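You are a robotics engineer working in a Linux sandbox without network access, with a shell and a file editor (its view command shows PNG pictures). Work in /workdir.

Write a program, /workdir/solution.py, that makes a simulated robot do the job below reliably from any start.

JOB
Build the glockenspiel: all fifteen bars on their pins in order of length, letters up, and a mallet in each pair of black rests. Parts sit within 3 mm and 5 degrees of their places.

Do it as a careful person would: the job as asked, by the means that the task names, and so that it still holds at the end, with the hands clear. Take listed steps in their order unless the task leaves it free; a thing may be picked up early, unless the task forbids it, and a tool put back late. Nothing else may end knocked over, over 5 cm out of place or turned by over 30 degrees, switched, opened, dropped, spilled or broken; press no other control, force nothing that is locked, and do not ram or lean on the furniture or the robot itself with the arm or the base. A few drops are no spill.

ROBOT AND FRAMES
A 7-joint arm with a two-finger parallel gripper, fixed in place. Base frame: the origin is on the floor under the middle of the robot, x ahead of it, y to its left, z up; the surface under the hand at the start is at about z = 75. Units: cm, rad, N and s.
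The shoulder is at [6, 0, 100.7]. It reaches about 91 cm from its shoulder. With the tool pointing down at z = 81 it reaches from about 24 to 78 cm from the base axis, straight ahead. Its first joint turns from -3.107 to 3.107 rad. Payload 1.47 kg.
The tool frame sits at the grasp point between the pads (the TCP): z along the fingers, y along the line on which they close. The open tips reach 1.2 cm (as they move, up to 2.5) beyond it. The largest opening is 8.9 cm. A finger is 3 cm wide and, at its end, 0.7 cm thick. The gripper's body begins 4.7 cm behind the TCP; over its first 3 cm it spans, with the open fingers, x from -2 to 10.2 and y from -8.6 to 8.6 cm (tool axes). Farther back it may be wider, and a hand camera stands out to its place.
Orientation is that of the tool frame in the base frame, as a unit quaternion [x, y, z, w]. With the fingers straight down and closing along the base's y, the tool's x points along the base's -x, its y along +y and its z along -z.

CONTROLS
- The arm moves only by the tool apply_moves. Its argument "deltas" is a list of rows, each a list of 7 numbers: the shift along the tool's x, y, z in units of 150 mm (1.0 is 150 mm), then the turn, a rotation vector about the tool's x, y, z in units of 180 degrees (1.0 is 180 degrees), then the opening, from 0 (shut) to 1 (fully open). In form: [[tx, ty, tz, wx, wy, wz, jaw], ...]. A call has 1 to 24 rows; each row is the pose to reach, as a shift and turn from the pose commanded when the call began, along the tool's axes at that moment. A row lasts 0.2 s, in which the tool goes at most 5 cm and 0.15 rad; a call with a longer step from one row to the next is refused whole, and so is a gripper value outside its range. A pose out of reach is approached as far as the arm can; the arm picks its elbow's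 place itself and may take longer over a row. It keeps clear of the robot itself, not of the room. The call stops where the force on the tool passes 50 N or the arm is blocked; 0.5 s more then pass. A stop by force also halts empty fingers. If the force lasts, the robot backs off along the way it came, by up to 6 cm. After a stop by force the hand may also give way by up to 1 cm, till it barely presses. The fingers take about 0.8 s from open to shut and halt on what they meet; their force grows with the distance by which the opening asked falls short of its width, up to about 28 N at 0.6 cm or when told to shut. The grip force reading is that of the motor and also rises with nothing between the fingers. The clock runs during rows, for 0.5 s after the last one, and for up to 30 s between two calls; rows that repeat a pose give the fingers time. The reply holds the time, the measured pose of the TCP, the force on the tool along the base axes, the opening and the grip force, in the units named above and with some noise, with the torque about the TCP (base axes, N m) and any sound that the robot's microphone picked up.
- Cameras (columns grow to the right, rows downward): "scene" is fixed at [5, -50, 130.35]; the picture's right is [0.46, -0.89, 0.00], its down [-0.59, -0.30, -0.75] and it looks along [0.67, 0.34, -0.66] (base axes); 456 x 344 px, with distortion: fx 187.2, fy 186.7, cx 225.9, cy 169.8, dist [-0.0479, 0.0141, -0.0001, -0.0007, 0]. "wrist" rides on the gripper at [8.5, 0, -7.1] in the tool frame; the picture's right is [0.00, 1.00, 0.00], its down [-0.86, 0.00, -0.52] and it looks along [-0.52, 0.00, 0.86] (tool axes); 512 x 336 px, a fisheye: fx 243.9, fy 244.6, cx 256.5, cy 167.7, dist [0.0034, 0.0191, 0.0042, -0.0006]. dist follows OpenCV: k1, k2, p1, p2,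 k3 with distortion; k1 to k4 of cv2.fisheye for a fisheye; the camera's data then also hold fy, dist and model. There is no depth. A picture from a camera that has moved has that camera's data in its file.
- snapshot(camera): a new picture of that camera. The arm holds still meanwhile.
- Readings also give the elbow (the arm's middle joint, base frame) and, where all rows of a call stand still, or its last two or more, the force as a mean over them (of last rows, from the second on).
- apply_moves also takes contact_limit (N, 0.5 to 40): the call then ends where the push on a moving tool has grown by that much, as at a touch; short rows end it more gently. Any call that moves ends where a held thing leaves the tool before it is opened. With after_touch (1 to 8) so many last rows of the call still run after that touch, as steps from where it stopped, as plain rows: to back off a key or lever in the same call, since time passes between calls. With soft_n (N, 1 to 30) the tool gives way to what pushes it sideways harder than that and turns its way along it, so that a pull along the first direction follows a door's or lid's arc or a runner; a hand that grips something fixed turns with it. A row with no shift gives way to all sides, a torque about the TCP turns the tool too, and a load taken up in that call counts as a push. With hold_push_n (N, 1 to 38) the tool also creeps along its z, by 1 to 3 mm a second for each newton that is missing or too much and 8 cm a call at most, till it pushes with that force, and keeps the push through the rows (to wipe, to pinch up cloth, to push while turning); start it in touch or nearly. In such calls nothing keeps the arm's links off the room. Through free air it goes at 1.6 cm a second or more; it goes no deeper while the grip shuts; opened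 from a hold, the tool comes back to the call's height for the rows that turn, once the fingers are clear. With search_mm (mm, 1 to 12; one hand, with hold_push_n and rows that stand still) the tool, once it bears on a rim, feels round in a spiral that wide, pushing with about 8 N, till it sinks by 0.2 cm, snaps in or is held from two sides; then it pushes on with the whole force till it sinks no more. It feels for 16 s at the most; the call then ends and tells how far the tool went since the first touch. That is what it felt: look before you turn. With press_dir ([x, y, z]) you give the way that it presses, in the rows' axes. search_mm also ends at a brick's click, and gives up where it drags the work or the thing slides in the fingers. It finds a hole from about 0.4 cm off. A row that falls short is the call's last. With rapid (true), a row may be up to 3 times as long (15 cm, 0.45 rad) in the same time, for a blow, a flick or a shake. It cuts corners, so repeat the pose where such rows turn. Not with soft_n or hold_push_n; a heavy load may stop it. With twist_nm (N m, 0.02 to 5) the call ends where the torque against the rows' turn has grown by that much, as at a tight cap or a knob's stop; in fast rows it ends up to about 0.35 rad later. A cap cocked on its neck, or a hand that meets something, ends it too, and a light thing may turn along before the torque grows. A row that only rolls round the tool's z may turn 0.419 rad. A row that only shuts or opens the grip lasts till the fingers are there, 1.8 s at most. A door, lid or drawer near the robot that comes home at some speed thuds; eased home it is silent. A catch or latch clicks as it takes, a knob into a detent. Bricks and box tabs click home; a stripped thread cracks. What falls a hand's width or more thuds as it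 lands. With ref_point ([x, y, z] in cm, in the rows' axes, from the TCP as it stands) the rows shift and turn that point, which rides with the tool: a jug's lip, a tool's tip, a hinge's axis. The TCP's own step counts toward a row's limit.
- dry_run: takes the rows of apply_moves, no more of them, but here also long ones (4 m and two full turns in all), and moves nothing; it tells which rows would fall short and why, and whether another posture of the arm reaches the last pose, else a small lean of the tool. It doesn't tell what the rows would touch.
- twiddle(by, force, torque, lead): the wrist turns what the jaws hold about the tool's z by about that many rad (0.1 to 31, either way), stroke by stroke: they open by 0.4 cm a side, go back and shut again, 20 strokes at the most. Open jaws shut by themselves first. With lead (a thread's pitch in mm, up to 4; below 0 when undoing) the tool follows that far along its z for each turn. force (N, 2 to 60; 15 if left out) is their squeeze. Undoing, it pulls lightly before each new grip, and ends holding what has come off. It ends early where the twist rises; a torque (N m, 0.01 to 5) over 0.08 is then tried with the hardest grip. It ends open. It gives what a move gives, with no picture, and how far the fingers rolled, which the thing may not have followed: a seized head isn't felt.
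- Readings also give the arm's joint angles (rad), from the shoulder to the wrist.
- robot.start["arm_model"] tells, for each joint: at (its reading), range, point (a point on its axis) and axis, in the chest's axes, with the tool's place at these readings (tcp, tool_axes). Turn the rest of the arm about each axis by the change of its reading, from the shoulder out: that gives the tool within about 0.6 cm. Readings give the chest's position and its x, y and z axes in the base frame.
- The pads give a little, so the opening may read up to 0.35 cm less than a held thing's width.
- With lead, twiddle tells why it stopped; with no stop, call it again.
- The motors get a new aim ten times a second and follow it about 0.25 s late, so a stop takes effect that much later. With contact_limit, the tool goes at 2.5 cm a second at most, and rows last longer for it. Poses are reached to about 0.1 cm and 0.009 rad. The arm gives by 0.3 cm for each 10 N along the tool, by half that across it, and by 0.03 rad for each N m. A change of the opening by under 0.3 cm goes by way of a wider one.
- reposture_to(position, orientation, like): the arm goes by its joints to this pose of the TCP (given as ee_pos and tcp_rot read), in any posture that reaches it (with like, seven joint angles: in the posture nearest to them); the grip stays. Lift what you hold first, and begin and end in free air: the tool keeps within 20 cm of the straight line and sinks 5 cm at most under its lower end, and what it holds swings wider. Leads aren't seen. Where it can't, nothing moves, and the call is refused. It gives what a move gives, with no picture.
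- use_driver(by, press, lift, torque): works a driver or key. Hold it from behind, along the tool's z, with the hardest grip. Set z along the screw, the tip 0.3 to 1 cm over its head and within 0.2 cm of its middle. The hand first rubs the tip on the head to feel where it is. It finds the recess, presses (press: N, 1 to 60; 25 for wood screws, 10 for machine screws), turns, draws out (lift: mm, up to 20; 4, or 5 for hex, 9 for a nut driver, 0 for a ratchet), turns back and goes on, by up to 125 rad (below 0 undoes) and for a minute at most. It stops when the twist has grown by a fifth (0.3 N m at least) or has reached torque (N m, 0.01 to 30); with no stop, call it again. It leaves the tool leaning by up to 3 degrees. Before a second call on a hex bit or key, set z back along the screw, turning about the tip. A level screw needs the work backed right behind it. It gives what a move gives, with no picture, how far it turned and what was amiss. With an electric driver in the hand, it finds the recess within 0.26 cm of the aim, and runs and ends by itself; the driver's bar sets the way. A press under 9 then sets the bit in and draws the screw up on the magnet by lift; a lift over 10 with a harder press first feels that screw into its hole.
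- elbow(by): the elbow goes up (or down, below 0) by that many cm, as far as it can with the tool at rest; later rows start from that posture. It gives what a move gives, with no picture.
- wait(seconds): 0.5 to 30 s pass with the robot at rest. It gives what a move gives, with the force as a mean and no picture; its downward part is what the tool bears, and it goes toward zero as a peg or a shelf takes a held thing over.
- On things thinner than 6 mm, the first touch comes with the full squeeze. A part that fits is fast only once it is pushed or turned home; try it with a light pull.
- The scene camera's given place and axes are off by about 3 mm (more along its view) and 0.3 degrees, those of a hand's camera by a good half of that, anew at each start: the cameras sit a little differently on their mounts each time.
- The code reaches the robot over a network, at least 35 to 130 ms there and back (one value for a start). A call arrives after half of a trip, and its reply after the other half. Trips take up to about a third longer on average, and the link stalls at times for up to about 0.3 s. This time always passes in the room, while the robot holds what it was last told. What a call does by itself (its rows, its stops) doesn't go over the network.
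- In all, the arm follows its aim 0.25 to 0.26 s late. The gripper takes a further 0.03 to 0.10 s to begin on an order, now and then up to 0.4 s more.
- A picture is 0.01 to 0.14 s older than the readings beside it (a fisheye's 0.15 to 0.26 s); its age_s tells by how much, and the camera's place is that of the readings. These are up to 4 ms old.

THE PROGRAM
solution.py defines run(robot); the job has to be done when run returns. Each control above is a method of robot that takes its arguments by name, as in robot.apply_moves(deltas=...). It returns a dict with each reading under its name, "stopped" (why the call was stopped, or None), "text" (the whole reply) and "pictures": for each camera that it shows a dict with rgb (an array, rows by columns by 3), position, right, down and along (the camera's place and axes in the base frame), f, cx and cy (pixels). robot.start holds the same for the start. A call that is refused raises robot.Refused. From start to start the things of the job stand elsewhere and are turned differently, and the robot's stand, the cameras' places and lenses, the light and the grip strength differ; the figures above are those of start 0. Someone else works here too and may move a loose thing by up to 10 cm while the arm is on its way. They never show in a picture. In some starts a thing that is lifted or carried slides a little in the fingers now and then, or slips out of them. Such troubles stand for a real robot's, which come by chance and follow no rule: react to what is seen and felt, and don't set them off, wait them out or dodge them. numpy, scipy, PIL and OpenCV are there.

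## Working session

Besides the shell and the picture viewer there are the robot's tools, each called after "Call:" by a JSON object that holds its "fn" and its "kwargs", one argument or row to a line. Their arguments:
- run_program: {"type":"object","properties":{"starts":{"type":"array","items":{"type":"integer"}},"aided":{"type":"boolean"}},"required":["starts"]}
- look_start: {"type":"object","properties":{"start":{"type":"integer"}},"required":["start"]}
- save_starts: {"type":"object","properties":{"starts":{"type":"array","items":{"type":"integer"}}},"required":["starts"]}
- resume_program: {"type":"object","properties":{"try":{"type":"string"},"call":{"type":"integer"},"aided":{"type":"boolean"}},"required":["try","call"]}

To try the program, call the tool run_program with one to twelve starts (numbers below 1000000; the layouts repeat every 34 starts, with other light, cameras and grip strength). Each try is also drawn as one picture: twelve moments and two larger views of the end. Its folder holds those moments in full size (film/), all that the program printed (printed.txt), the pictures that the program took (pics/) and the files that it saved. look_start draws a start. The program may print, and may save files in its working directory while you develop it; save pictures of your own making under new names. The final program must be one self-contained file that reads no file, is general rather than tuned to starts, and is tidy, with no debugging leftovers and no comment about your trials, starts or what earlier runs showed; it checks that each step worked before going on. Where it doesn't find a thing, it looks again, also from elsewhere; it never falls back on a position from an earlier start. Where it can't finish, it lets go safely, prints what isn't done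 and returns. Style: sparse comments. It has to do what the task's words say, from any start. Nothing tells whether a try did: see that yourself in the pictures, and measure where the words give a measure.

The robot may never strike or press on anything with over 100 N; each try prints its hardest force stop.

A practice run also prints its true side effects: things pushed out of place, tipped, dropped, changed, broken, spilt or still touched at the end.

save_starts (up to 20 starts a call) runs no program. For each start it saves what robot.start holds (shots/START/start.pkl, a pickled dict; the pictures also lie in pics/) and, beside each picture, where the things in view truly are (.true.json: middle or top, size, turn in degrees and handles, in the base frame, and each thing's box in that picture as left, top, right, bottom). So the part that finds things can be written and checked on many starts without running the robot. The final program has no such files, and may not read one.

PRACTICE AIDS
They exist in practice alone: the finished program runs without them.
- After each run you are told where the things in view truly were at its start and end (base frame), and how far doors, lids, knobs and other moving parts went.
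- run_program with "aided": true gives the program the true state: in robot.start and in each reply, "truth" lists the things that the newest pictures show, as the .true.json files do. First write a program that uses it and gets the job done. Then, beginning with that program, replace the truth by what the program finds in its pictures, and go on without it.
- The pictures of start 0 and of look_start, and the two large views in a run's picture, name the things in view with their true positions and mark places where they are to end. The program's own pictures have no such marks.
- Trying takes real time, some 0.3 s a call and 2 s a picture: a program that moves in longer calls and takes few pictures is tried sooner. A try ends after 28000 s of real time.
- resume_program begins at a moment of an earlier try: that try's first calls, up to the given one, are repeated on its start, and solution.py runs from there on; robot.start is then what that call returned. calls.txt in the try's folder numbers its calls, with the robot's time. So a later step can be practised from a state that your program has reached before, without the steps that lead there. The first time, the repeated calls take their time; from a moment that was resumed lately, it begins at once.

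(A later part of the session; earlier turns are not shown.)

```bash
cd /workdir && cat src/a_head.py src/e_hand.py && sed -n 1,330p src/f_job.py
```

```text
"""Builds the glockenspiel, guided by the wrist camera. Units: cm, rad, N."""
import contextlib
import itertools

import cv2
import numpy as np
from scipy.spatial.transform import Rotation

SHOULDER = np.array([6.0, 0.0, 100.7])
ARM_SPAN, WRIST_BACK, WRIST_SIDE = 64.9, 24.7, 7.6
TIP, FINGER_HALF = 2.47, 1.5
HAND_CORNERS = np.array([[10.2, 0, -4.7], [-4, 0, -12], [-5, 0, -WRIST_BACK]])
CAMERA, HEAD_IN_SIGHT = np.array([8.5, 0.0, -7.1]), 9.0
DESK_Z, HIGH = 75.0, 93.0

SEMITONES = np.array([0, 2, 4, 5, 7, 9, 11, 12, 14, 16, 17, 19, 21, 23, 24])
LENGTHS = 16.0 * 2.0 ** (-SEMITONES / 24)
LETTERS = "CDEFGAB"
STROKES = {"C": [7, 6, 5, 9, 0, 10, -6, 8, -8, 4, -8, -4, -6, -7, 0, -10, 5, -8, 8, -5],
           "D": [-7, -9, -7, 10, 2, 10, 6, 7, 8, 0, 6, -6, 2, -9, -7, -9],
           "E": [8, 10, -7, 10, -7, 1, 6, 1, -7, 1, -7, -9, 8, -9],
           "F": [7, 10, -6, 10, -6, -1, 7, -1, -6, -1, -6, -10],
           "G": [6, 6, 3, 9, -4, 9, -8, 5, -9, -2, -6, -7, 0, -9, 7, -6, 7, -1, 2, -1],
           "A": [-9, -9, 0, 11, 8, -9, 5, -3, -6, -3],
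           "B": [3, 1, -7, 1, -7, 10, 4, 10, 7, 5, 3, 1, 8, -4, 5, -9, -7, -9, -7, 1]}
NOTES = range(len(LENGTHS))
BAR_HALF, BAR_THICK, HOLE_R = 1.0, 0.5, 0.3
BLOOM = 0.1  # bright metal looks a little larger, and so nearer, than it is

# Heights are over the frame's underside, which lies on the tray's mat.
TRAY, RACK, BOARD, FELT, PIN_TOP = 0.8, 1.2, 1.6, 3.8, 5.4
PIN_R, PIN_PITCH = 0.2, 2.45
TRAY_EDGE, LANE, RACK_GAPS = 18.0, 21.1, ((-4.0, -0.6), (4.4, 6.8))
REST_X, REST_Y, REST_FLOOR, REST_TOP = 7.6, (-0.5, -15.5), 3.75, 4.6
REST_HALF = np.array([0.84, 0.39])
CRADLES = list(itertools.product((-1, 1), (-1, 1)))
HEAD_R, SHAFT_R, SHAFT_LENGTH, HEAD_TO_MIDDLE = 0.9, 0.4, 21.1, 10.1

X, Y, Z = np.eye(3)


def unit(v):
    return v / (np.linalg.norm(v, axis=-1, keepdims=True) + 1e-12)


def turn(vector):
    return Rotation.from_rotvec(vector).as_matrix()


def heading(v):
    return np.arctan2(v[1], v[0])


def level(angle):
    return np.array([np.cos(angle), np.sin(angle), 0.0])


def wrap(angle):
    return (angle + np.pi) % (2 * np.pi) - np.pi


def ramp(value, low, high):
    return np.clip((value - low) / (high - low), 0, 1)


def lattice(*axes):
    return np.array(list(itertools.product(*axes)), float)


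def pin_offset(note):
    return 0.276 * (16.0 - 8.0 * note / 14)


def bar_length(note):
    extended = np.r_[LENGTHS[0] + 2.7, LENGTHS, LENGTHS[-1] - 1.2]
    return np.interp(note, np.r_[-3, NOTES, 17], extended)



def tool(yaw, lean=(0.0, 0.0)):
    """Tool axes with the camera's side toward yaw and the fingers leaning from straight down by lean."""
    return turn([lean[1], -lean[0], 0]) @ turn(yaw * Z) @ np.diag([1.0, -1, -1])


def azimuth(p):
    return heading(p - SHOULDER)


def radius(p):
    return np.linalg.norm((p - SHOULDER)[:2])


def coordinates(p, R):
    lean = unit(R[:2, 2]) * np.arccos(np.clip(-R[2, 2], -1, 1))
    yaw = heading(turn([-lean[1], lean[0], 0]) @ R[:, 0])
    return np.r_[p, azimuth(p) + wrap(yaw - azimuth(p)), lean]


def spare_reach(p, R):
    arm = p - WRIST_BACK * R[:, 2] - SHOULDER
    along = arm @ R[:, 2]
    return ARM_SPAN - np.hypot(along, np.linalg.norm(arm - along * R[:, 2]) - WRIST_SIDE)


def lowest_tip(p, R):
    return p[2] + TIP * R[2, 2] - FINGER_HALF * abs(R[2, 0])


class Setback(Exception):
    """A step has failed, and the scene must be looked at afresh."""


class Hand:
    """Moves the tool in the base frame and keeps track of the commanded pose."""

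    def __init__(self, robot):
        self.robot, self.reply = robot, robot.start
        self.aim = coordinates(self.p, self.R)
        self.astray = True
        self.jaw = 1.0
        self.mount = np.zeros(6)

    @property
    def p(self):
        return np.array(self.reply["ee_pos"], float)

    @property
    def R(self):
        return Rotation.from_quat(self.reply["tcp_rot"]).as_matrix()

    @property
    def opening(self):
        return self.reply["opening"]

    @property
    def pose(self):
        return self.aim[:3], tool(self.aim[3], self.aim[4:])

    def call(self, control, **arguments):
        try:
            self.reply = getattr(self.robot, control)(**arguments)
        except self.robot.Refused as refusal:
            raise Setback(refusal)

    def send(self, path, options):
        axes = self.pose[1]
        turns = Rotation.from_matrix([axes.T @ tool(q[3], q[4:]) for q in path]).as_rotvec()
        rows = np.c_[(path[:, :3] - self.aim[:3]) @ axes / 15, turns / np.pi, np.full(len(path), self.jaw)]
        self.call("apply_moves", deltas=rows.tolist(), **options)
        knots = np.vstack([self.aim, path])
        line = np.vstack([np.linspace(a, b, 100) for a, b in zip(knots, knots[1:])])
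        gap = line - coordinates(self.p, self.R)
        gap = np.linalg.norm(np.c_[gap[:, :3], 10 * wrap(gap[:, 3:])], axis=1)
        k = gap.argmin() if self.reply["stopped"] else -1
        short = "out of reach" in self.reply["text"] or gap[k] > 1.2
        self.aim = coordinates(self.p, self.R) if short else line[k]
        if short or gap[k] > 0.6: note("  gap", gap[k], short, self.reply["stopped"], self.reply["joint angles"])
        arrived = not (short or self.reply["stopped"])
        self.astray |= not arrived
        return arrived

    def follow(self, poses, opening=None, step=4.0, settle=0, **options):
        """Passes through the poses (position, axes), as far as they are in reach; False if it was stopped."""
        if opening is not None:
            self.jaw = min((opening + 0.15) / 9.4, 1.0) if opening else 0.0
        path = [self.aim]
        for p, R in poses:
            goal = coordinates(p, R)
            change = goal - path[-1]
            count = np.ceil(max(1, np.linalg.norm(change[:3]) / step, np.linalg.norm(change[3:]) / 0.135))
            path += list(np.linspace(path[-1], goal, int(count) + 1)[1:])
        path = np.array(path[1:] + [path[-1]] * settle)
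        for q in path:
            q[:3] -= 1.1 * max(0.2 - spare_reach(q[:3], tool(q[3], q[4:])), 0) * level(azimuth(q[:3]))
        return all(self.send(path[first:first + 22], options) for first in range(0, len(path), 22))

    def unwind(self):
        """Sets all joints afresh, high over the desk, with the elbow on top."""
        self.rise_to(HIGH)
        angle = np.clip(azimuth(self.p), -0.4, 0.9)
        p, R = SHOULDER + 42 * level(angle) + 2 * Z, tool(angle)
        self.follow([(p, self.pose[1])])
        if self.p[2] < HIGH:
            raise Setback("the arm is stuck")
        self.call("reposture_to", position=p.tolist(), orientation=Rotation.from_matrix(R).as_quat().tolist(),
                  like=[angle, 0, 0, 1.9, 0, 1.4, 0])
        self.astray = bool(self.reply["stopped"])
        self.aim = coordinates(self.p, self.R) if self.astray else coordinates(p, R)
        note("  unwound", self.p - p, self.reply["joint angles"])

    def mind_elbow(self):
        """Unwinds the arm if the elbow has wandered sideways, or a stop has left the commanded pose in doubt."""
        aside = axes_along(self.p - WRIST_BACK * self.R[:, 2] - SHOULDER)[:, 1]
        wandered = abs((self.reply["elbow"] - SHOULDER) @ aside) > 17 or abs(self.reply["joint angles"][2]) > 1.4
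        if wandered or self.astray:
            self.unwind()

    def travel(self, p, R, height, opening=None, settle=2):
        here, axes = self.pose
        legs = [(np.r_[here[:2], height], axes)] if here[2] < height - 0.1 else []
        legs += [(np.r_[p[:2], height], R)] if p[2] < height - 0.1 else []
        if not self.follow(legs + [(p, R)], opening, settle=settle):
            raise Setback(self.reply["stopped"] or "the arm fell short")

    def lower(self, p, R, force):
        """Goes down to the pose, the last bit slowly; False if it touched something first."""
        top = min(1.35, self.aim[2] - p[2])
        return self.follow([(p + h * Z, R) for h in np.linspace(top, 0, 10)], contact_limit=force)

    def rise_to(self, z):
        p, R = self.pose
        if p[2] < z:
            self.follow([(np.r_[p[:2], z], R)])

    def grip(self, opening):
        self.follow([self.pose], opening)

    def relative(self, part):
        return part.carried(-self.R.T @ self.p, self.R.T)

    def look(self):
        picture = self.robot.snapshot(camera="wrist")["pictures"]["wrist"]
        return View(picture, self.p, self.R, self.opening, self.mount)


def note(*args):
    pass


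def tool_for(held, target):
    """The tool's pose that brings the held part (in the tool's frame) to the target's pose."""
    R = target.R @ held.R.T
    return target.p - R @ held.p, R


def straightened(part):
    """Takes a part that is level to within the error of measurement as exactly level."""
    return type(part)(part.p, turn(heading(part.R[:, 0]) * Z), part.note) if part.R[2, 2] > 0.998 else part


def outbound(part):
    return level(heading(part.R[:, 0] * np.copysign(1, part.R[:, 0] @ level(azimuth(part.p)))))


def free_end(held):
    return held.world(np.array([-np.sign(held.R[0, 0]) * held.half, 0, -BAR_THICK / 2]))


def bar_grasp(bar, way=1, offset=0.0):
    outward = np.sign(bar.R[:, 0] @ level(azimuth(bar.p)))
    for pitch in np.arange(0, 0.21, 0.04):
        R = bar.R @ turn(-outward * pitch * Y) @ np.diag([way, -way, -1.0])
        depth = BAR_THICK + 0.25 - FINGER_HALF * np.sin(pitch)
        p = bar.world(offset * X - depth * Z) - TIP * R[:, 2]
        if spare_reach(p, R) > 1.0:
            break
    return p, R


def mallet_grasp(mallet, back=7.0, aside=0.0):
    p = mallet.world(np.array([-back, aside, 0])) + (TIP - 0.5) * Z
    return np.r_[p[:2], max(p[2], DESK_Z + TIP + 0.1)], tool(heading(mallet.R[:, 0]))


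def hook_pose(edge, away):
    """The pose in which the fingers, leaning outward, reach just over and behind an edge."""
    for lean in np.arange(0.5, 1.15, 0.02):
        R = tool(heading(away), lean * away[:2])
        p = edge + 0.5 * (np.tan(lean) * away - Z) - TIP * R[:, 2] + FINGER_HALF * R[:, 0]
        if spare_reach(p, R) > 1.0:
            return p, R
    raise Setback("a part is out of reach")


class Builder:
    def __init__(self, robot):
        self.hand = Hand(robot)
        self.frame, self.located = None, False
        self.seated, self.rested = set(), {}
        self.bars, self.strays, self.mallets = [], [], []
        self.homes, self.once_seated = {}, set()
        self.picked_at = None
        self.failures = []

    @property
    def cruise(self):
        return self.frame.p[2] + PIN_TOP + 4.3

    @property
    def outward(self):
        return self.frame.R[:, 0] * np.sign(self.frame.R[:, 0] @ (self.frame.p - SHOULDER))

    def height_for(self, p):
        x, y, _ = self.frame.local(p)
        return self.cruise if abs(x) < TRAY_EDGE and abs(y) < 45 else HIGH

    def strain(self, pose):
        """How far the pose goes past the arm's easy range, or takes the hand low over the desk beyond the tray."""
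        p, R = pose
        corners = p + HAND_CORNERS @ R.T - self.frame.p
        overhang = (corners @ self.outward - 0.7 * corners[:, 2]).max() - TRAY_EDGE
        twist, spare = abs(coordinates(p, R)[3] - azimuth(p)), spare_reach(p, R)
        return max(0, overhang, 10 * (twist - 2.85), 1 - spare, spare - 41)

    def descend(self, p, R, force, opening=None):
        """Comes over the pose, clear of the pins, and goes down to it; False if it touched something first."""
        height = max(self.cruise, p[2] + 2.5)
        self.hand.travel(np.r_[p[:2], height], R, height, opening, settle=0)
        return self.hand.lower(p, R, force)

    def look_from(self, eye, yaw):
        R = tool(yaw, 0.3 * level(yaw)[:2])
        p = eye - R @ CAMERA
        p += max(32 - radius(p), 0) * level(azimuth(p))
        self.hand.mind_elbow()
        self.hand.travel(p, R, HIGH, opening=9)
        return self.hand.look()

    def locate_frame(self):
        views = []
        for angle, distance in ((0, 54), (0.8, 54), (0.4, 44), (-0.7, 54), (1.5, 54), (0.4, 64), (-1.4, 54)):
            views.append(self.look_from(np.r_[SHOULDER[:2], 112] + distance * level(angle), angle))
            if len(views) > 1:
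                score, frame = find_frame(views, 30 * X, 70, np.radians(np.arange(0, 360, 4)))
                if score > 0.4:
                    self.frame = fit(frame, views, [1, 1, 0, 0, 0, 0.05, 0])
                    self.located = self.calibrate()
                    if self.located:
                        return
        raise Setback("the frame was not found")

    def calibrate(self):
        """Fits the frame and the camera's mounting error to close views from all sides."""
        yaw, aside, views = heading(self.outward), np.cross(Z, self.outward), []
        for place, spin, tilt in ((9, 0, 0.3), (6, 1.5, 0), (-9, 0, -0.3), (-6, -1.5, 0), (0, -1.3, 0.4)):
            R = tool(yaw + spin, tilt * level(yaw + spin)[:2])
            self.hand.travel(self.frame.p + place * aside + 11.5 * Z, R, self.cruise)
            views.append(self.hand.look())
        self.frame = fit(self.frame, views, [1, 1, 0.3, 0, 0, 0.1, 0], (12, 8, 6, 4, 2.5, 2), self.hand.mount)
        note("frame", self.frame.p, self.hand.mount, support(self.frame, views))
        return support(self.frame, views)[0] > 0.7

    def survey(self, sweep):
        out, aside = self.outward, np.cross(Z, self.outward)
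        places = np.array([(5, -38), (5, -19), (18, -13), (5, 0), (18, 13), (5, 19), (5, 38)], float)
        places += [(0, 0), (-7, 6), (9, -6), (0, 10)][sweep % 4]
        eyes = [self.frame.p + x * out + y * aside + 33 * Z for x, y in places]
        eyes = eyes if (self.hand.p - self.frame.p) @ aside < 0 else eyes[::-1]
        views = [self.look_from(eye, heading(out)) for eye in eyes]
        self.follow_frame(views)
        self.once_seated |= self.seated
        self.seated = {n for n in NOTES if self.is_seated(n, views)}
        self.rested = {side: way for side, way in CRADLES if self.head_offset(side, way, views).max() < 0.5
                       and (side in self.rested or self.is_rested(side, way))}
        heads = [self.frame.cradle(*rest).p for rest in self.rested.items()]
        self.sort_bars(views)
        self.mallets = self.in_turn(m for m in find_mallets(views) if all(np.linalg.norm(m.p - p) > 1.2 for p in heads))
        note("survey", self.frame.p, support(self.frame, views), sorted(self.seated), self.rested,
             np.array([b.note for b in self.bars]), [(m.p, self.frame.local(m.p)) for m in self.mallets])

    def sort_bars(self, views):
        """Tells the bars that lie flat beside the frame from the strays, which lie on it or askew."""
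        loose = self.in_turn(find_bars(views, [self.frame.seat(n) for n in self.seated]))
        self.bars = [b for b in loose if b.R[2, 2] > 0.985 and not self.within(b, 10, 20) and self.tries(b) % 3 < 2]
        self.strays = []
        if len(self.seated) + len(self.bars) < len(NOTES):
            known = self.bars + [self.frame.seat(n) for n in self.seated | self.once_seated]
            strays = [bar for bar in find_strays(views, known) if self.within(bar, 22, 46)]
            strays += [bar for bar in loose if bar not in self.bars]
            self.strays = sorted(strays, key=lambda bar: (self.tries(bar), -round(2 * bar.p[2])))
            note("strays", [(self.frame.local(b.p), 2 * b.half, b.R[2]) for b in self.strays])

    def within(self, part, x, y):
        return (np.abs(self.frame.local(part.p)) < (x, y, 9)).all()

    def tries(self, part):
        return sum(np.linalg.norm(part.p - p) < 2 for p in self.failures)

    def in_turn(self, parts):
        """The parts around the tray: those that gave trouble last, else the top and nearest ones first."""
        def rank(part):
            return self.tries(part) // 2, self.frame.local(part.p)[2] < RACK + 1, np.linalg.norm(part.p - self.frame.p)

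        return sorted((part for part in parts if self.within(part, 36, 58) and radius(part.p) > 16), key=rank)

    def follow_frame(self, views):
        freedom = [0.5, 0.5, 0, 0, 0, 0.03, 0]
        yaws = heading(self.frame.R[:, 0]) + np.radians(np.arange(-40, 41, 2))
        rough = find_frame(views, self.frame.p, 12, yaws)[1]
        rough.p[2] = self.frame.p[2]
        frames = [fit(frame, views, freedom, (4, 2.5, 2)) for frame in (self.frame, rough)]
        self.frame = max(frames, key=lambda frame: np.nansum(support(frame, views)))

    def is_seated(self, number, views):
        seat = self.frame.seat(number)
        views = near(seat, views, 1.45)
        if not views:
            return False
        bar = fit(seat, views, [0.1, 0.1, 0.2, 0.01, 0.02, 0.02, 0], (3, 2))
        sides, *ends, holes = support(bar, views)
        if sides > 0.2: note("  seat", number, seat.local(bar.p), support(bar, views))
        offset = np.abs(bar.hull() - seat.hull() - BLOOM * Z).max()
        return sides > 0.6 and holes > 0.45 and np.nansum(ends) > 0.6 and offset < 0.3

    def head_offset(self, side, way, views):
        """How far a mallet's head is from this place, along and across the shaft and in height."""
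        place = self.frame.cradle(side, way)
        views = near(place, views) or views
        mallet = fit(place, views, [0.5, 0.1, 0.1, 0, 0, 0, 0])
        note("  rested", place.local(mallet.p), support(mallet, views))
        found = support(mallet, views)[0] > 0.25 and blend(views, lambda v: v.red, mallet.p[None] + 0.3 * Z)[0] > 0.3
        return np.abs(place.local(mallet.p)) if found else np.full(3, np.inf)

    def is_rested(self, side, way):
        """Looks from above for the head in its place and the pale shaft between the prongs of both rests."""
        p, R = mallet_grasp(self.frame.cradle(side, way))
        self.hand.travel(p + 4 * Z, R, self.cruise, settle=0)
        self.hand.follow([self.hand.pose], 4.4, settle=2)
        view = self.hand.look()
        rests = lattice((side * REST_X,), REST_Y, (REST_TOP - 0.1,))[:, None]
        strips = [rests + np.outer(np.linspace(*span, 7), X) for span in ((-0.9, -0.4), (-0.15, 0.15), (0.4, 0.9))]
        left, middle, right = (view.at(view.light, self.frame.world(strip)).min(axis=1) for strip in strips)
        placed = (self.head_offset(side, way, [view]) < (0.22, 0.3, 0.3)).all()
        note("  prongs", left, middle, right)
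        return placed and (middle > 1.7 * np.maximum(left, right)).all()

    def inspect(self, bar, p, R):
        """Measures and reads a bar from close by, from several places if need be; tells if it is face up."""
        inward, views, lettered = level(heading(self.frame.p - bar.p)), [], False
        self.hand.mind_elbow()
        for shift in (0 * Z, 5 * inward + 1.5 * Z, 1.5 * Z - 5 * R[:, 0]):
            self.hand.travel(p + shift, R, self.height_for(bar.p), opening=4.4)
            views.append(self.hand.look())
            seen = fit(bar, views, [1, 1, 0.4, 0.01, 0.01, 0.1, 1], (14, 8, 4, 2.5, 2))
            note("  inspect", seen.p, bar.local(seen.p), seen.note, support(seen, views))
            if not is_bar(seen, views):
                raise Setback("a bar is not where it was")
            named, likeness = read_bar(seen, views[-1])
            lettered |= likeness > 0.6
            if named and named.note not in self.seated:
                named = fit(named, views, [0.3, 0.3, 0.3, 0.01, 0.02, 0.03, 0], (4, 3, 2))
                note("bar", named.note, 0, named.p, heading(named.R[:, 0]), support(named, views), self.hand.reply["t"])
                return straightened(named), True
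        if lettered:
            raise Setback("a bar's letter cannot be read")
        return straightened(seen), False

    def study(self, mallet):
        p, R = mallet_grasp(mallet, 6.0)
        aside = mallet.R[:, 1] * np.sign((mallet.R[:, 1] @ level(azimuth(p))) * (40 - radius(p)))
        views = []
        self.hand.mind_elbow()
        for shift, height in ((6, self.height_for(p)), (0, self.cruise)):
            self.hand.travel(p + shift * aside + 8 * Z, R, height, opening=4.4)
            views.append(self.hand.look())
        for seen in find_mallets(views):
            note("mallet", seen.p, seen.R[:, 0], mallet.local(seen.p), support(seen, views), self.hand.reply["t"])
            if np.linalg.norm(seen.p - mallet.p) < 3 and seen.R[:, 0] @ mallet.R[:, 0] > 0.95:
                for place in (self.frame.cradle(*cradle) for cradle in CRADLES):
                    if (np.abs(place.local(seen.p)) < (2.5, 0.25, 0.3)).all() and seen.R[:, 0] @ place.R[:, 0] > 0.99:
                        seen = Mallet(seen.p, place.R)
                return seen, views[1]
        raise Setback("a mallet is not where it was")

    def draw_in(self, part, grasp, middle, half):
        """Slides a part that is too far to grip crosswise toward the robot; middle is on its top."""
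        away = level(heading(part.R[:, 1] * np.sign(part.R[:, 1] @ (part.p - SHOULDER))))
        for distance in np.arange(1, 20, 0.5):
            if spare_reach(*grasp(part.carried((1 - distance) * away))) > 1.0:
                break
        else:
            raise Setback("a part cannot be drawn into reach")
        edge = middle + half * away
        p, R = hook_pose(edge + 0.7 * away, away)
        self.hand.travel(p + 2 * Z, R, p[2] + 2, opening=1.6, settle=0)
        stroke = [hook_pose(edge - d * away, away) for d in np.linspace(0, distance, 6)]
        drawn = self.hand.lower(p, R, 5) and self.hand.follow(stroke, step=1, contact_limit=12)
        note("  drawn", drawn, distance, self.hand.aim, self.hand.p, self.hand.reply["stopped"])
        p, R = self.hand.pose
        self.hand.follow([(p + 0.5 * away, R), (p + 0.5 * away + 4 * Z, R)])
        if not drawn:
            raise Setback("a part could not be drawn in")
        return part.carried(-distance * away)

    def nudge(self, mallet, view):
        side = min((-1, 1), key=lambda s: sum(clutter(view, mallet, 4, s * step) for step in (1, 2, 3)))
        p, R = mallet.p + (TIP + 0.5) * Z, tool(heading(mallet.R[:, 0]))
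        push = side * mallet.R[:, 1]
        if not self.descend(p, R, 4, opening=2.4):
            self.hand.rise_to(self.hand.p[2] + 0.08)
        self.hand.follow([(self.hand.aim[:3] + 2.5 * push, R)], step=0.5, contact_limit=6)
        note("  nudged", side, self.hand.p - p, self.hand.reply["stopped"])
        moved = mallet.carried((self.hand.p - p) * [1, 1, 0])
        self.hand.rise_to(self.cruise)
        return moved

    def feasible(self, grasps, opening):
        """The grasps within reach, leaving out or putting last those in which the fingers would meet the frame."""
        points = np.vstack([self.frame.relief()] + [self.frame.seat(n).rim() for n in self.seated])

        def overlap(grasp):
            x, y, z = ((points - grasp[0]) @ grasp[1]).T
            under = (np.abs(x) < FINGER_HALF + 0.2) & (np.abs(np.abs(y) - opening / 2 - 0.5) < 0.7)
            return (TIP - z[under]).max(initial=0.2)

        return sorted((grasp for grasp in grasps if spare_reach(*grasp) > 0.3 and overlap(grasp) < 1), key=overlap)

    def pick(self, part, grasps, opening, widths, slack):
        """Grips the part at the first pose that the fingers get to, if any; gives the part in the tool's frame."""
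        for p, R in self.feasible(grasps, opening)[:5]:
            if self.descend(p, R, 4, opening):
                break
            note("  touched", self.hand.p - p, self.hand.reply["force"])
            if self.hand.p[2] - p[2] < slack:
                self.hand.rise_to(self.hand.p[2] + 0.08)
                break
        else:
            return None
        self.hand.grip(0)
        note("  gripped", self.hand.opening, self.hand.p - p)
        if not min(widths) - 0.35 < self.hand.opening < max(widths) + 0.25:
            raise Setback("the grip missed")
        self.picked_at = self.hand.pose
        held = self.hand.relative(part)
        forward = unit(held.R[:, 0] * [1, 0, 1])
        up = np.cross(forward, Y) * np.sign(np.cross(forward, Y) @ held.R[:, 2])
        return type(part)(held.p * [1, 0, 1], np.array([forward, np.cross(up, forward), up]).T, part.note)

    def in_hand(self, held, view, freedom):
        if held.p[0] > HEAD_IN_SIGHT:
            return held.carried(self.hand.p, self.hand.R)
        pinch, best = (TIP - 0.5) * Z, (0, None)
        for shift, pitch in lattice((0, -0.6, 0.6, -1.2, 1.2, -2, 2), (0, -0.12, 0.12, -0.25, 0.25)):
            guess = held.carried(-pinch).carried(pinch + shift * X, turn(pitch * Y))
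            part = fit(guess.carried(self.hand.p, self.hand.R), [view], freedom, (10, 6, 4, 2.5, 2))
            best = max(best, (part.fitness(view), part), key=lambda entry: entry[0])
            if best[0] > 0.85:
                break
        note("  in hand", best[0], held.p, best[1] and self.hand.relative(best[1]).p, best[1] and support(best[1], [view]), shift, pitch)
        if best[0] < 0.6:
            raise Setback("the held part is not as expected")
        return best[1]

    def align(self, held, target, freedom):
        """Hovers over target(), measures part and frame in one picture, and gives the pose to go down to."""
        for _ in range(3):
            p, R = tool_for(held, target())
            self.hand.travel(p + 3.3 * Z, R, self.height_for(self.hand.p))
            view = self.hand.look()
            part = self.in_hand(held, view, freedom)
            view.block(part.hull())
            frame = fit(self.frame, [view], [0.2, 0.2, 0, 0, 0, 0.005, 0], (8, 4, 2.5, 2))
            note("  frame", self.frame.local(frame.p), support(frame, [view]))
```

```bash
cd /workdir && sed -n 330,612p src/f_job.py; cat x4.py x10.py mk.py
```

```text
            note("  frame", self.frame.local(frame.p), support(frame, [view]))
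            if not support(frame, [view])[0] > 0.55:
                raise Setback("the frame is not where it was")
            self.frame, held = frame, self.hand.relative(part)
            goal, axes = tool_for(held, target())
            note("  correction", goal - p, Rotation.from_matrix(axes @ R.T).as_rotvec(), self.hand.p - self.hand.aim[:3])
            if np.linalg.norm(goal - p) < 0.8 and np.abs(axes - R).max() < 0.06:
                break
        return held, goal, axes

    def let_go(self, opening):
        self.hand.grip(opening)
        self.picked_at = None
        p, R = self.hand.pose
        self.hand.travel(np.r_[p[:2], self.cruise], R, self.cruise)

    def end_grasp(self, bar, inset):
        ends = [(way, tool(heading(way), -0.4 * way[:2])) for way in (outbound(bar), -outbound(bar))]
        return min([(bar.p + (bar.half - inset) * way - 0.9 * Z - TIP * R[:, 2], R) for way, R in ends],
                   key=self.strain)

    def stand_pose(self, held, home):
        hangs = [(home.p + held.half * way - (RACK + BAR_THICK) * Z, tool(heading(way), 1.35 * way[:2]))
                 for way in (outbound(home), -outbound(home))]
        return min([(foot - R @ free_end(held), R) for foot, R in hangs], key=self.strain)

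    def turning_strain(self, bar, home):
        p, R = self.end_grasp(bar, 1.1)
        return max(self.strain((p, R)), self.strain(self.stand_pose(bar.carried(-R.T @ p, R.T), home)))

    def home_for(self, bar):
        """A free place on the rack that suits this bar, best of all one where it could be turned over."""
        def is_free(home):
            return all((np.abs(home.local(other.hull())) > (home.half + 0.3, 2.4, 9)).any(axis=1).all()
                       for other in self.bars + self.strays if np.linalg.norm(other.p - bar.p) > 2)

        free = [home for home in self.homes.values() if is_free(home) and spare_reach(home.p + TIP * Z, tool(0)) > 0.5]
        if not free:
            raise Setback("there is no room on the racks")
        free.sort(key=lambda home: (home.note in self.seated, abs(home.note - bar.note)))
        rack = [home for home in free if abs((home.p - free[0].p) @ self.outward) < 4]
        return min(rack, key=lambda home: self.turning_strain(Bar(home.p, home.R, bar.note), home))

    def slide(self, start, end):
        """Slides the shut fingers over the mat, in the frame's x and y; False if they did not get down."""
        start, end = (self.frame.world(np.r_[place, TIP + 0.05]) for place in (start, end))
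        R = tool(heading(outbound(self.frame)))
        self.descend(start, R, 4, opening=0.1)
        down = self.hand.p[2] - start[2] < 0.2
        note("  behind", self.frame.local(self.hand.p), self.hand.opening)
        if down:
            # Short rising strokes do not wedge a bar against the mat.
            marks = self.hand.aim[:3] + np.linspace(0, end - start, int(np.linalg.norm(end - start) / 3) + 2)
            strokes = [(p, R) for mark in marks[1:] for p in (mark + 0.2 * Z, mark - 0.3 * unit(end - start))]
            self.hand.follow(strokes, step=0.4, contact_limit=10)
            note("  shoved", self.frame.local(self.hand.p), self.hand.reply["stopped"])
        self.hand.rise_to(self.cruise)
        return down

    def shove(self, bar):
        """Squares a bar that lies in the lane beside the board, and pushes it along till it clears the corner."""
        x, y, _ = self.frame.local(bar.p)
        lane, side, behind = np.copysign(LANE, y), np.sign(y), bar.half + FINGER_HALF
        beside = min((np.clip(x, *gap) for gap in RACK_GAPS), key=lambda place: abs(place - x))
        self.slide((beside, lane + 3 * side), (beside, lane + 1.3 * side))
        for room in (0.5, 1.5, 2.5):
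            if self.slide((x - behind - room, lane), (min(12.4, 17 - bar.half) - behind, lane)):
                break

    def separate(self, pair):
        """Staggers the ends of two bars that lie side by side, and slides one away by the end that sticks out."""
        def beyond(bar, distance):
            return bar.p + (bar.half + FINGER_HALF + distance) * way + (TIP - BAR_THICK + 0.05) * Z

        along = outbound(pair[0])
        R = tool(heading(along))
        way = min((-along, along), key=lambda w: max(self.strain((b.p + (b.half + 2) * w + 2 * Z, R)) for b in pair))
        inner, outer = sorted(pair, key=lambda bar: bar.p @ way + bar.half)
        aside = R[:, 1] * np.sign(R[:, 1] @ (outer.p - inner.p))
        start, end = beyond(inner, 0.5) - 0.6 * aside, beyond(outer, -0.9)
        stroke = (start - end) @ way + 0.35
        note("  separating", way, stroke, spare_reach(start, R), spare_reach(end, R))
        if min(spare_reach(start, R), spare_reach(end, R)) < 0.3:
            raise Setback("two bars lie too close, out of reach")
        if stroke > 0.5 and self.descend(start, R, 4, opening=0.1):
            self.hand.follow([(start - stroke * way, R)], step=0.3, contact_limit=6)
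            self.hand.follow([(self.hand.aim[:3] + 0.3 * way, R)])
        if not self.pick(outer, [(end, R)], 3.2, [2 * BAR_HALF], 0.2):
            raise Setback("two bars cannot be parted")
        self.hand.follow([(self.hand.aim[:3] + 2.2 * aside + 0.1 * Z, R)], step=0.5, contact_limit=6)
        self.let_go(3.2)

    def make_room(self, bar):
        _, y, z = self.frame.local(bar.p)
        if abs(abs(y) - LANE) < 1.6 and z < BOARD:
            return self.shove(bar)
        for other in self.bars + self.strays:
            x, y, z = np.abs(bar.local(other.p))
            if x < bar.half + other.half and 1.6 < y < 3.8 and z < 0.7:
                return self.separate((bar, other))
        raise Setback("a bar cannot be gripped")

    def take_home(self, bar):
        home, R = self.home_for(bar), tool(heading(outbound(bar)))
        shares = sorted(np.linspace(-1, 1, 9), key=abs)
        grasps = [(bar.world(share * (bar.half - 0.5) * X) + (TIP - 0.75) * Z, R) for share in shares]
        self.hand.mind_elbow()
        self.hand.travel(bar.p + 9 * Z, R, HIGH, opening=3.2, settle=0)
        held = self.pick(bar, grasps, 3.2, [BAR_THICK + 0.1, 2 * BAR_HALF], 0.65)
        if not held:
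            return self.make_room(bar)
        lifted = self.hand.follow([(self.hand.aim[:3] + 2 * Z, R)], step=0.5, settle=3, contact_limit=8)
        note("  lifted", lifted, self.hand.reply["force"])
        if not lifted or self.hand.reply["force"][2] < -3:
            self.hand.lower(*self.picked_at, 8)
            self.picked_at = None
            raise Setback("a stray bar is stuck")
        lean = np.clip(held.R[2, 0] * np.sign(held.R[0, 0]), -0.45, 0.45)
        tools = [tool(heading(way), lean * way[:2]) for way in (outbound(home), -outbound(home))]
        p, R = min([(home.p - R @ held.p, R) for R in tools], key=self.strain)
        self.hand.travel(p + 4.5 * Z, R, HIGH, settle=0)
        self.hand.lower(p, R, 3)
        note("  laid", self.hand.p - p, self.hand.opening)
        if self.hand.opening < 1.3:
            aside = home.R[:, 1] * np.sign(home.R[:, 1] @ (home.p - self.frame.p))
            self.hand.follow([(self.hand.aim[:3] + 0.1 * Z, R)], 4.4, settle=2)
            self.hand.follow([(self.hand.aim[:3] + 3.5 * aside, R)], step=0.7, contact_limit=5)
        self.let_go(4.4)

    def turn_over(self, bar):
        """Hangs a bar from one end, stands it on the other, and lays it over as it pivots between the pads."""
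        home = self.home_for(bar)
        note("  turning", self.frame.local(bar.p), self.frame.local(home.p), self.turning_strain(bar, home))
        awkward = self.turning_strain(bar, home) > 0.5 and np.linalg.norm(bar.p - home.p) > 2.5
        if awkward or abs(self.frame.local(bar.p)[2] - RACK - BAR_THICK) > 0.5:
            return self.take_home(bar)
        held = self.pick(bar, [self.end_grasp(bar, inset) for inset in (1.1, 2.2, 3.1)], 3.2, [2 * BAR_HALF], 0.6)
        if not held:
            return self.make_room(bar)
        (p, R), end = self.stand_pose(held, home), free_end(held)
        way, foot, arm = level(heading(R[:, 2])), p + R @ end, np.linalg.norm(end - TIP * Z)
        self.hand.travel(p + 3 * Z, R, p[2] + 7, settle=0)
        self.hand.lower(p - 0.7 * Z, R, 3)
        note("  stood", self.hand.p - p, self.hand.reply["stopped"], self.hand.reply["joint angles"])
        arc = []
        for share in np.linspace(0, 1, 21)[1:]:
            R, angle = tool(heading(way), (1.35 - 0.75 * share) * way[:2]), 0.18 + 1.39 * share
            pinch = foot + arm * (np.cos(angle) * Z - np.sin(angle) * way) + 1.6 * ramp(share, 0.5, 1) * Z
            arc.append((pinch - (TIP - 0.5) * R[:, 2], R))
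        self.hand.follow(arc, hold_push_n=5, press_dir=(-Z @ self.hand.pose[1]).tolist())
        self.hand.aim, self.hand.astray = coordinates(self.hand.p, self.hand.R), True
        note("  laid over", self.hand.p - arc[-1][0], self.hand.opening)
        self.hand.follow(arc[-1:], step=0.5, contact_limit=5)
        self.let_go(4.4)

    def fetch_bar(self, bar):
        """Takes up a bar and gives it in the tool's frame; None if it had to be turned over or freed first."""
        bar = straightened(bar)
        if spare_reach(*bar_grasp(bar)) < 1.0:
            away = level(azimuth(bar.p))
            bar, _ = self.inspect(bar, bar.p - 6 * away + 7 * Z, tool(heading(away), 0.6 * away[:2]))
            bar = self.draw_in(bar, bar_grasp, bar.p, BAR_HALF)
        p, R = bar_grasp(bar, np.sign(bar.R[:, 0] @ outbound(bar)))
        bar, face_up = self.inspect(bar, p + 5.5 * Z, R)
        if not face_up:
            return self.turn_over(bar)
        places = (bar, self.frame.seat(bar.note))
        way = min((1, -1), key=lambda w: max(abs(wrap(heading(w * b.R[:, 0]) - azimuth(b.p))) for b in places))
        grasps = [bar_grasp(bar, way, share * (bar.half - 1)) for share in (0, 0.4, -0.4, 0.8, -0.8)]
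        opening = 3.2 if self.frame.local(bar.p)[2] > RACK and self.tries(bar) < 2 else 2.5
        held = self.pick(bar, grasps, opening, [2 * BAR_HALF], 0.5)
        if not held:
            return self.make_room(bar)
        self.homes.setdefault(bar.note, bar)
        return held

    def seat_bar(self, held):
        number = held.note
        floor = self.frame.p[2] + FELT + 0.1 + BAR_THICK * bool(self.seated & {number - 1, number + 1})
        for shift in (0 * X, 0 * X, Y, -Y, X, -X):
            held, p, R = self.align(held, lambda: self.frame.seat(number), [0.5, 0.05, 0.15, 0.01, 0.05, 0.02, 0])
            p = p + 0.15 * self.frame.R @ shift
            self.hand.lower(p + max(0.05, floor - lowest_tip(p, R)) * Z, R, 7)
            note("  lowered", self.hand.p - p, self.hand.reply["stopped"], self.hand.reply["force"])
            if self.hand.p[2] - p[2] < PIN_TOP - FELT - 0.3:
                break
        else:
            raise Setback("a bar does not go on its pins")
        self.let_go(2.6)
        if not self.is_seated(number, [self.hand.look()]):
            raise Setback("a bar is not down on its pins")
        self.seated.add(number)

    def fetch_mallet(self, mallet):
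        for attempt in range(4):
            mallet, view = self.study(mallet)
            if spare_reach(*mallet_grasp(mallet)) < 1.0:
                mallet = self.draw_in(mallet, mallet_grasp, mallet.world(SHAFT_R * Z - 7 * X), SHAFT_R)
                continue
            costs = {(back, aside): clutter(view, mallet, back, aside)
                     + 0.01 * abs(back - 7) + 0.1 * abs(aside) + 0.15 * (back > HEAD_IN_SIGHT)
                     for back, aside in lattice((5, 6, 7, 8.2, 10.5, 13), (0, -0.3, 0.3))}
            lying = mallet.p[2] < DESK_Z + TRAY + HEAD_R + 0.3
            choices = [c for c in sorted(costs, key=costs.get) if costs[c] < 0.3 or attempt or not lying]
            note("  choices", [(c, round(costs[c], 2)) for c in sorted(costs, key=costs.get)[:3]])
            held = self.pick(mallet, [mallet_grasp(mallet, *choice) for choice in choices], 1.6, [2 * SHAFT_R], 0.3)
            if held:
                return held
            mallet = self.nudge(mallet, view)
        raise Setback("a mallet cannot be gripped")

    def rest_mallet(self, held):
        way = 1 if self.hand.R @ held.R[:, 0] @ self.frame.R[:, 1] > 0 else -1
        side = min({-1, 1} - set(self.rested), key=lambda s: radius(self.frame.cradle(s, way).p))
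        for _ in range(3):
            held, p, R = self.align(held, lambda: self.frame.cradle(side, way), [0.7, 0.1, 0.15, 0, 0.02, 0, 0])
            self.hand.lower(p, R, 3)
            note("  lowered", self.hand.p - p, self.hand.reply["stopped"], self.hand.reply["force"])
            if self.hand.p[2] - p[2] < REST_TOP - REST_FLOOR - 0.15:
                break
        else:
            raise Setback("a mallet does not go into its rests")
        self.let_go(1.6)
        if not self.is_rested(side, way):
            raise Setback("a mallet does not lie right")
        self.rested[side] = way

    def empty_hand(self):
        with contextlib.suppress(Setback):
            if self.picked_at and self.hand.opening > 0.3:
                p, R = self.picked_at
                self.hand.rise_to(self.cruise)
                self.hand.mind_elbow()
                self.hand.travel(np.r_[p[:2], HIGH], R, HIGH, settle=0)
                self.hand.lower(p, R, 3)
        with contextlib.suppress(Setback):
            self.hand.grip(self.hand.opening + 0.9)
            self.picked_at = None
            self.hand.rise_to(HIGH)

    def missing(self):
        bars = [f"the {LENGTHS[n]:.1f} cm bar {LETTERS[n % 7]}" for n in NOTES if n not in self.seated]
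        return bars + ["a mallet"] * (2 - len(self.rested))

    def place_loose_parts(self, desperate):
        if self.strays and (self.tries(self.strays[0]) < 3 or not (self.bars or desperate)):
            self.failures.append(self.strays[0].p)
            return self.take_home(self.strays[0])
        while self.bars and len(self.seated) < len(NOTES):
            self.failures.append(self.bars[0].p)
            held = self.fetch_bar(self.bars[0])
            if held:
                self.seat_bar(held)
                self.failures.pop()
            self.bars.pop(0)
        for mallet in self.mallets:
            if len(self.rested) < 2 and (len(self.seated) == len(NOTES) or desperate):
                self.failures.append(mallet.p)
                self.rest_mallet(self.fetch_mallet(mallet))
                self.failures.pop()

    def build(self):
        idle, fewest = 0, len(self.missing())
        while idle < 10:
            try:
                if not self.located:
                    self.locate_frame()
                self.survey(idle)
                if not self.missing():
                    return
                self.place_loose_parts(idle > 6)
            except (Setback, ValueError, cv2.error) as setback:
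                print("Setback:", setback)
                self.empty_hand()
            idle = 0 if len(self.missing()) < fewest else idle + 1
            fewest = min(fewest, len(self.missing()))


def run(robot):
    builder = Builder(robot)
    builder.build()
    missing = builder.missing()
    print("Not in place: " + ", ".join(missing) if missing else "The glockenspiel is built.")
_fetch = Builder.fetch_bar
_flipped = set()


def _fetch_and_flip(self, bar):
    n = int(round(bar.note))
    if n not in _flipped and n in (14, 11, 10, 12, 0, 6, 13) and spare_reach(*bar_grasp(straightened(bar))) > 1:
        p, R = bar_grasp(straightened(bar), np.sign(bar.R[:, 0] @ outbound(bar)))
        bar, up = self.inspect(straightened(bar), p + 5.5 * Z, R)
        self.homes.setdefault(bar.note, bar)
        note("!! FLIP", n)
        _flipped.add(n)
        self.failures.pop()
        home = self.home_for
        self.home_for = lambda b: bar
        try:
            self.turn_over(bar)
        finally:
            self.home_for = home
        return None
    return _fetch(self, bar)


Builder.fetch_bar = _fetch_and_flip
_align, _call = Builder.align, Hand.call
_state = {"rng": None, "armed": False}


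def _dropping_align(self, held, target, freedom):
    if _state["rng"] is None:
        _state["rng"] = np.random.default_rng(int(abs(self.hand.mount[0]) * 1e6))
        _state["which"] = list(_state["rng"].choice(15, 3, replace=False)) + ["m0", "m1"]
    key = f"m{len(self.rested)}" if isinstance(held, Mallet) else held.note
    if key in _state["which"]:
        _state["which"].remove(key)
        _state["armed"] = key, self.frame
    return _align(self, held, target, freedom)


def _dropping_call(self, control, **arguments):
    if not _state["armed"] or control != "apply_moves":
        return _call(self, control, **arguments)
    (key, frame), _state["armed"] = _state["armed"], False
    rows = arguments["deltas"]
    k = int(_state["rng"].integers(1, len(rows) - 2))
    rows = [r[:6] + [r[6] if i < k else 0.45] for i, r in enumerate(rows)][:k + 5]
    _call(self, control, deltas=rows)
    self.aim, self.astray = coordinates(self.p, self.R), True
    note("!! DROP", key, k, len(arguments["deltas"]), frame.local(self.p))
    self.grip(0)
    raise Setback("dropped")


Builder.align, Hand.call = _dropping_align, _dropping_call
import glob,sys,re
args=sys.argv[1:]
parts=[open(f).read().strip('\n') for f in sorted(glob.glob('/workdir/src/[a-y]_*.py'))]
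s='\n\n\n'.join(parts)+'\n'
if 'final' in args:
    s=s.replace('def note(*args):\n    pass\n\n\n','')
    out,depth=[],0
    for line in s.splitlines():
        if depth or re.match(r'\s*(if .*: )?note\(',line):
            depth+=line.count('(')-line.count(')')
            continue
        out.append(line)
    s='\n'.join(out)+'\n'
    assert 'note(' not in s
for a in args:
    if a.endswith('.py'): s+='\n\n'+open(a).read()
if 'final' not in args: s+=open('/workdir/src/z_dev.py').read()
compile(s,'solution','exec')
open('/workdir/solution.py','w').write(s); print(len(s.splitlines()),'lines')
```

```bash
cd /workdir && cat ev2.sh; ./ev2.sh 039_start0 | tail -70 | cut -c1-220
```

```text
awk -v a=${2:-0} -v b=${3:-9999} '$1>=a && $1<=b' runs/$1/notes.txt | grep -E "!!|separ|survey|strays|turning|laid|stood|gap|touched" | sed -E 's/survey.*\] (\[[0-9, ]*\]) \{[^}]*\} (\[[^]]*\]).*/survey \2/; s/array//g; s/ !!//; s/Setback: //; s/ stopped in row.*/ STOP/; s/touched \[ *[^ ]+ +[^ ]+ +([^] ]+) *\].*/t\1/; s/([0-9]\.[0-9])[0-9]+/\1/g; s/ +/ /g' | cut -c1-${4:-95} | tr '\n' ';'; echo
 30 survey [ 0.0 3.0 14.0 10.9 4.0 7.0 9.9 6.1 1.0 8.0 13.0 2.0 5.0 12. 9.1]; 32 FLIP 0; 32 turning [ -2.2 -25.0 1.6] [ -2.2 -25.0 1.6] 1.4; 38 stood [-0.0 -0.0 0.0] STOP; 39 gap 5.3 True None [0.2, 0.6, -0.4, 1.6, 0.1, 
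```

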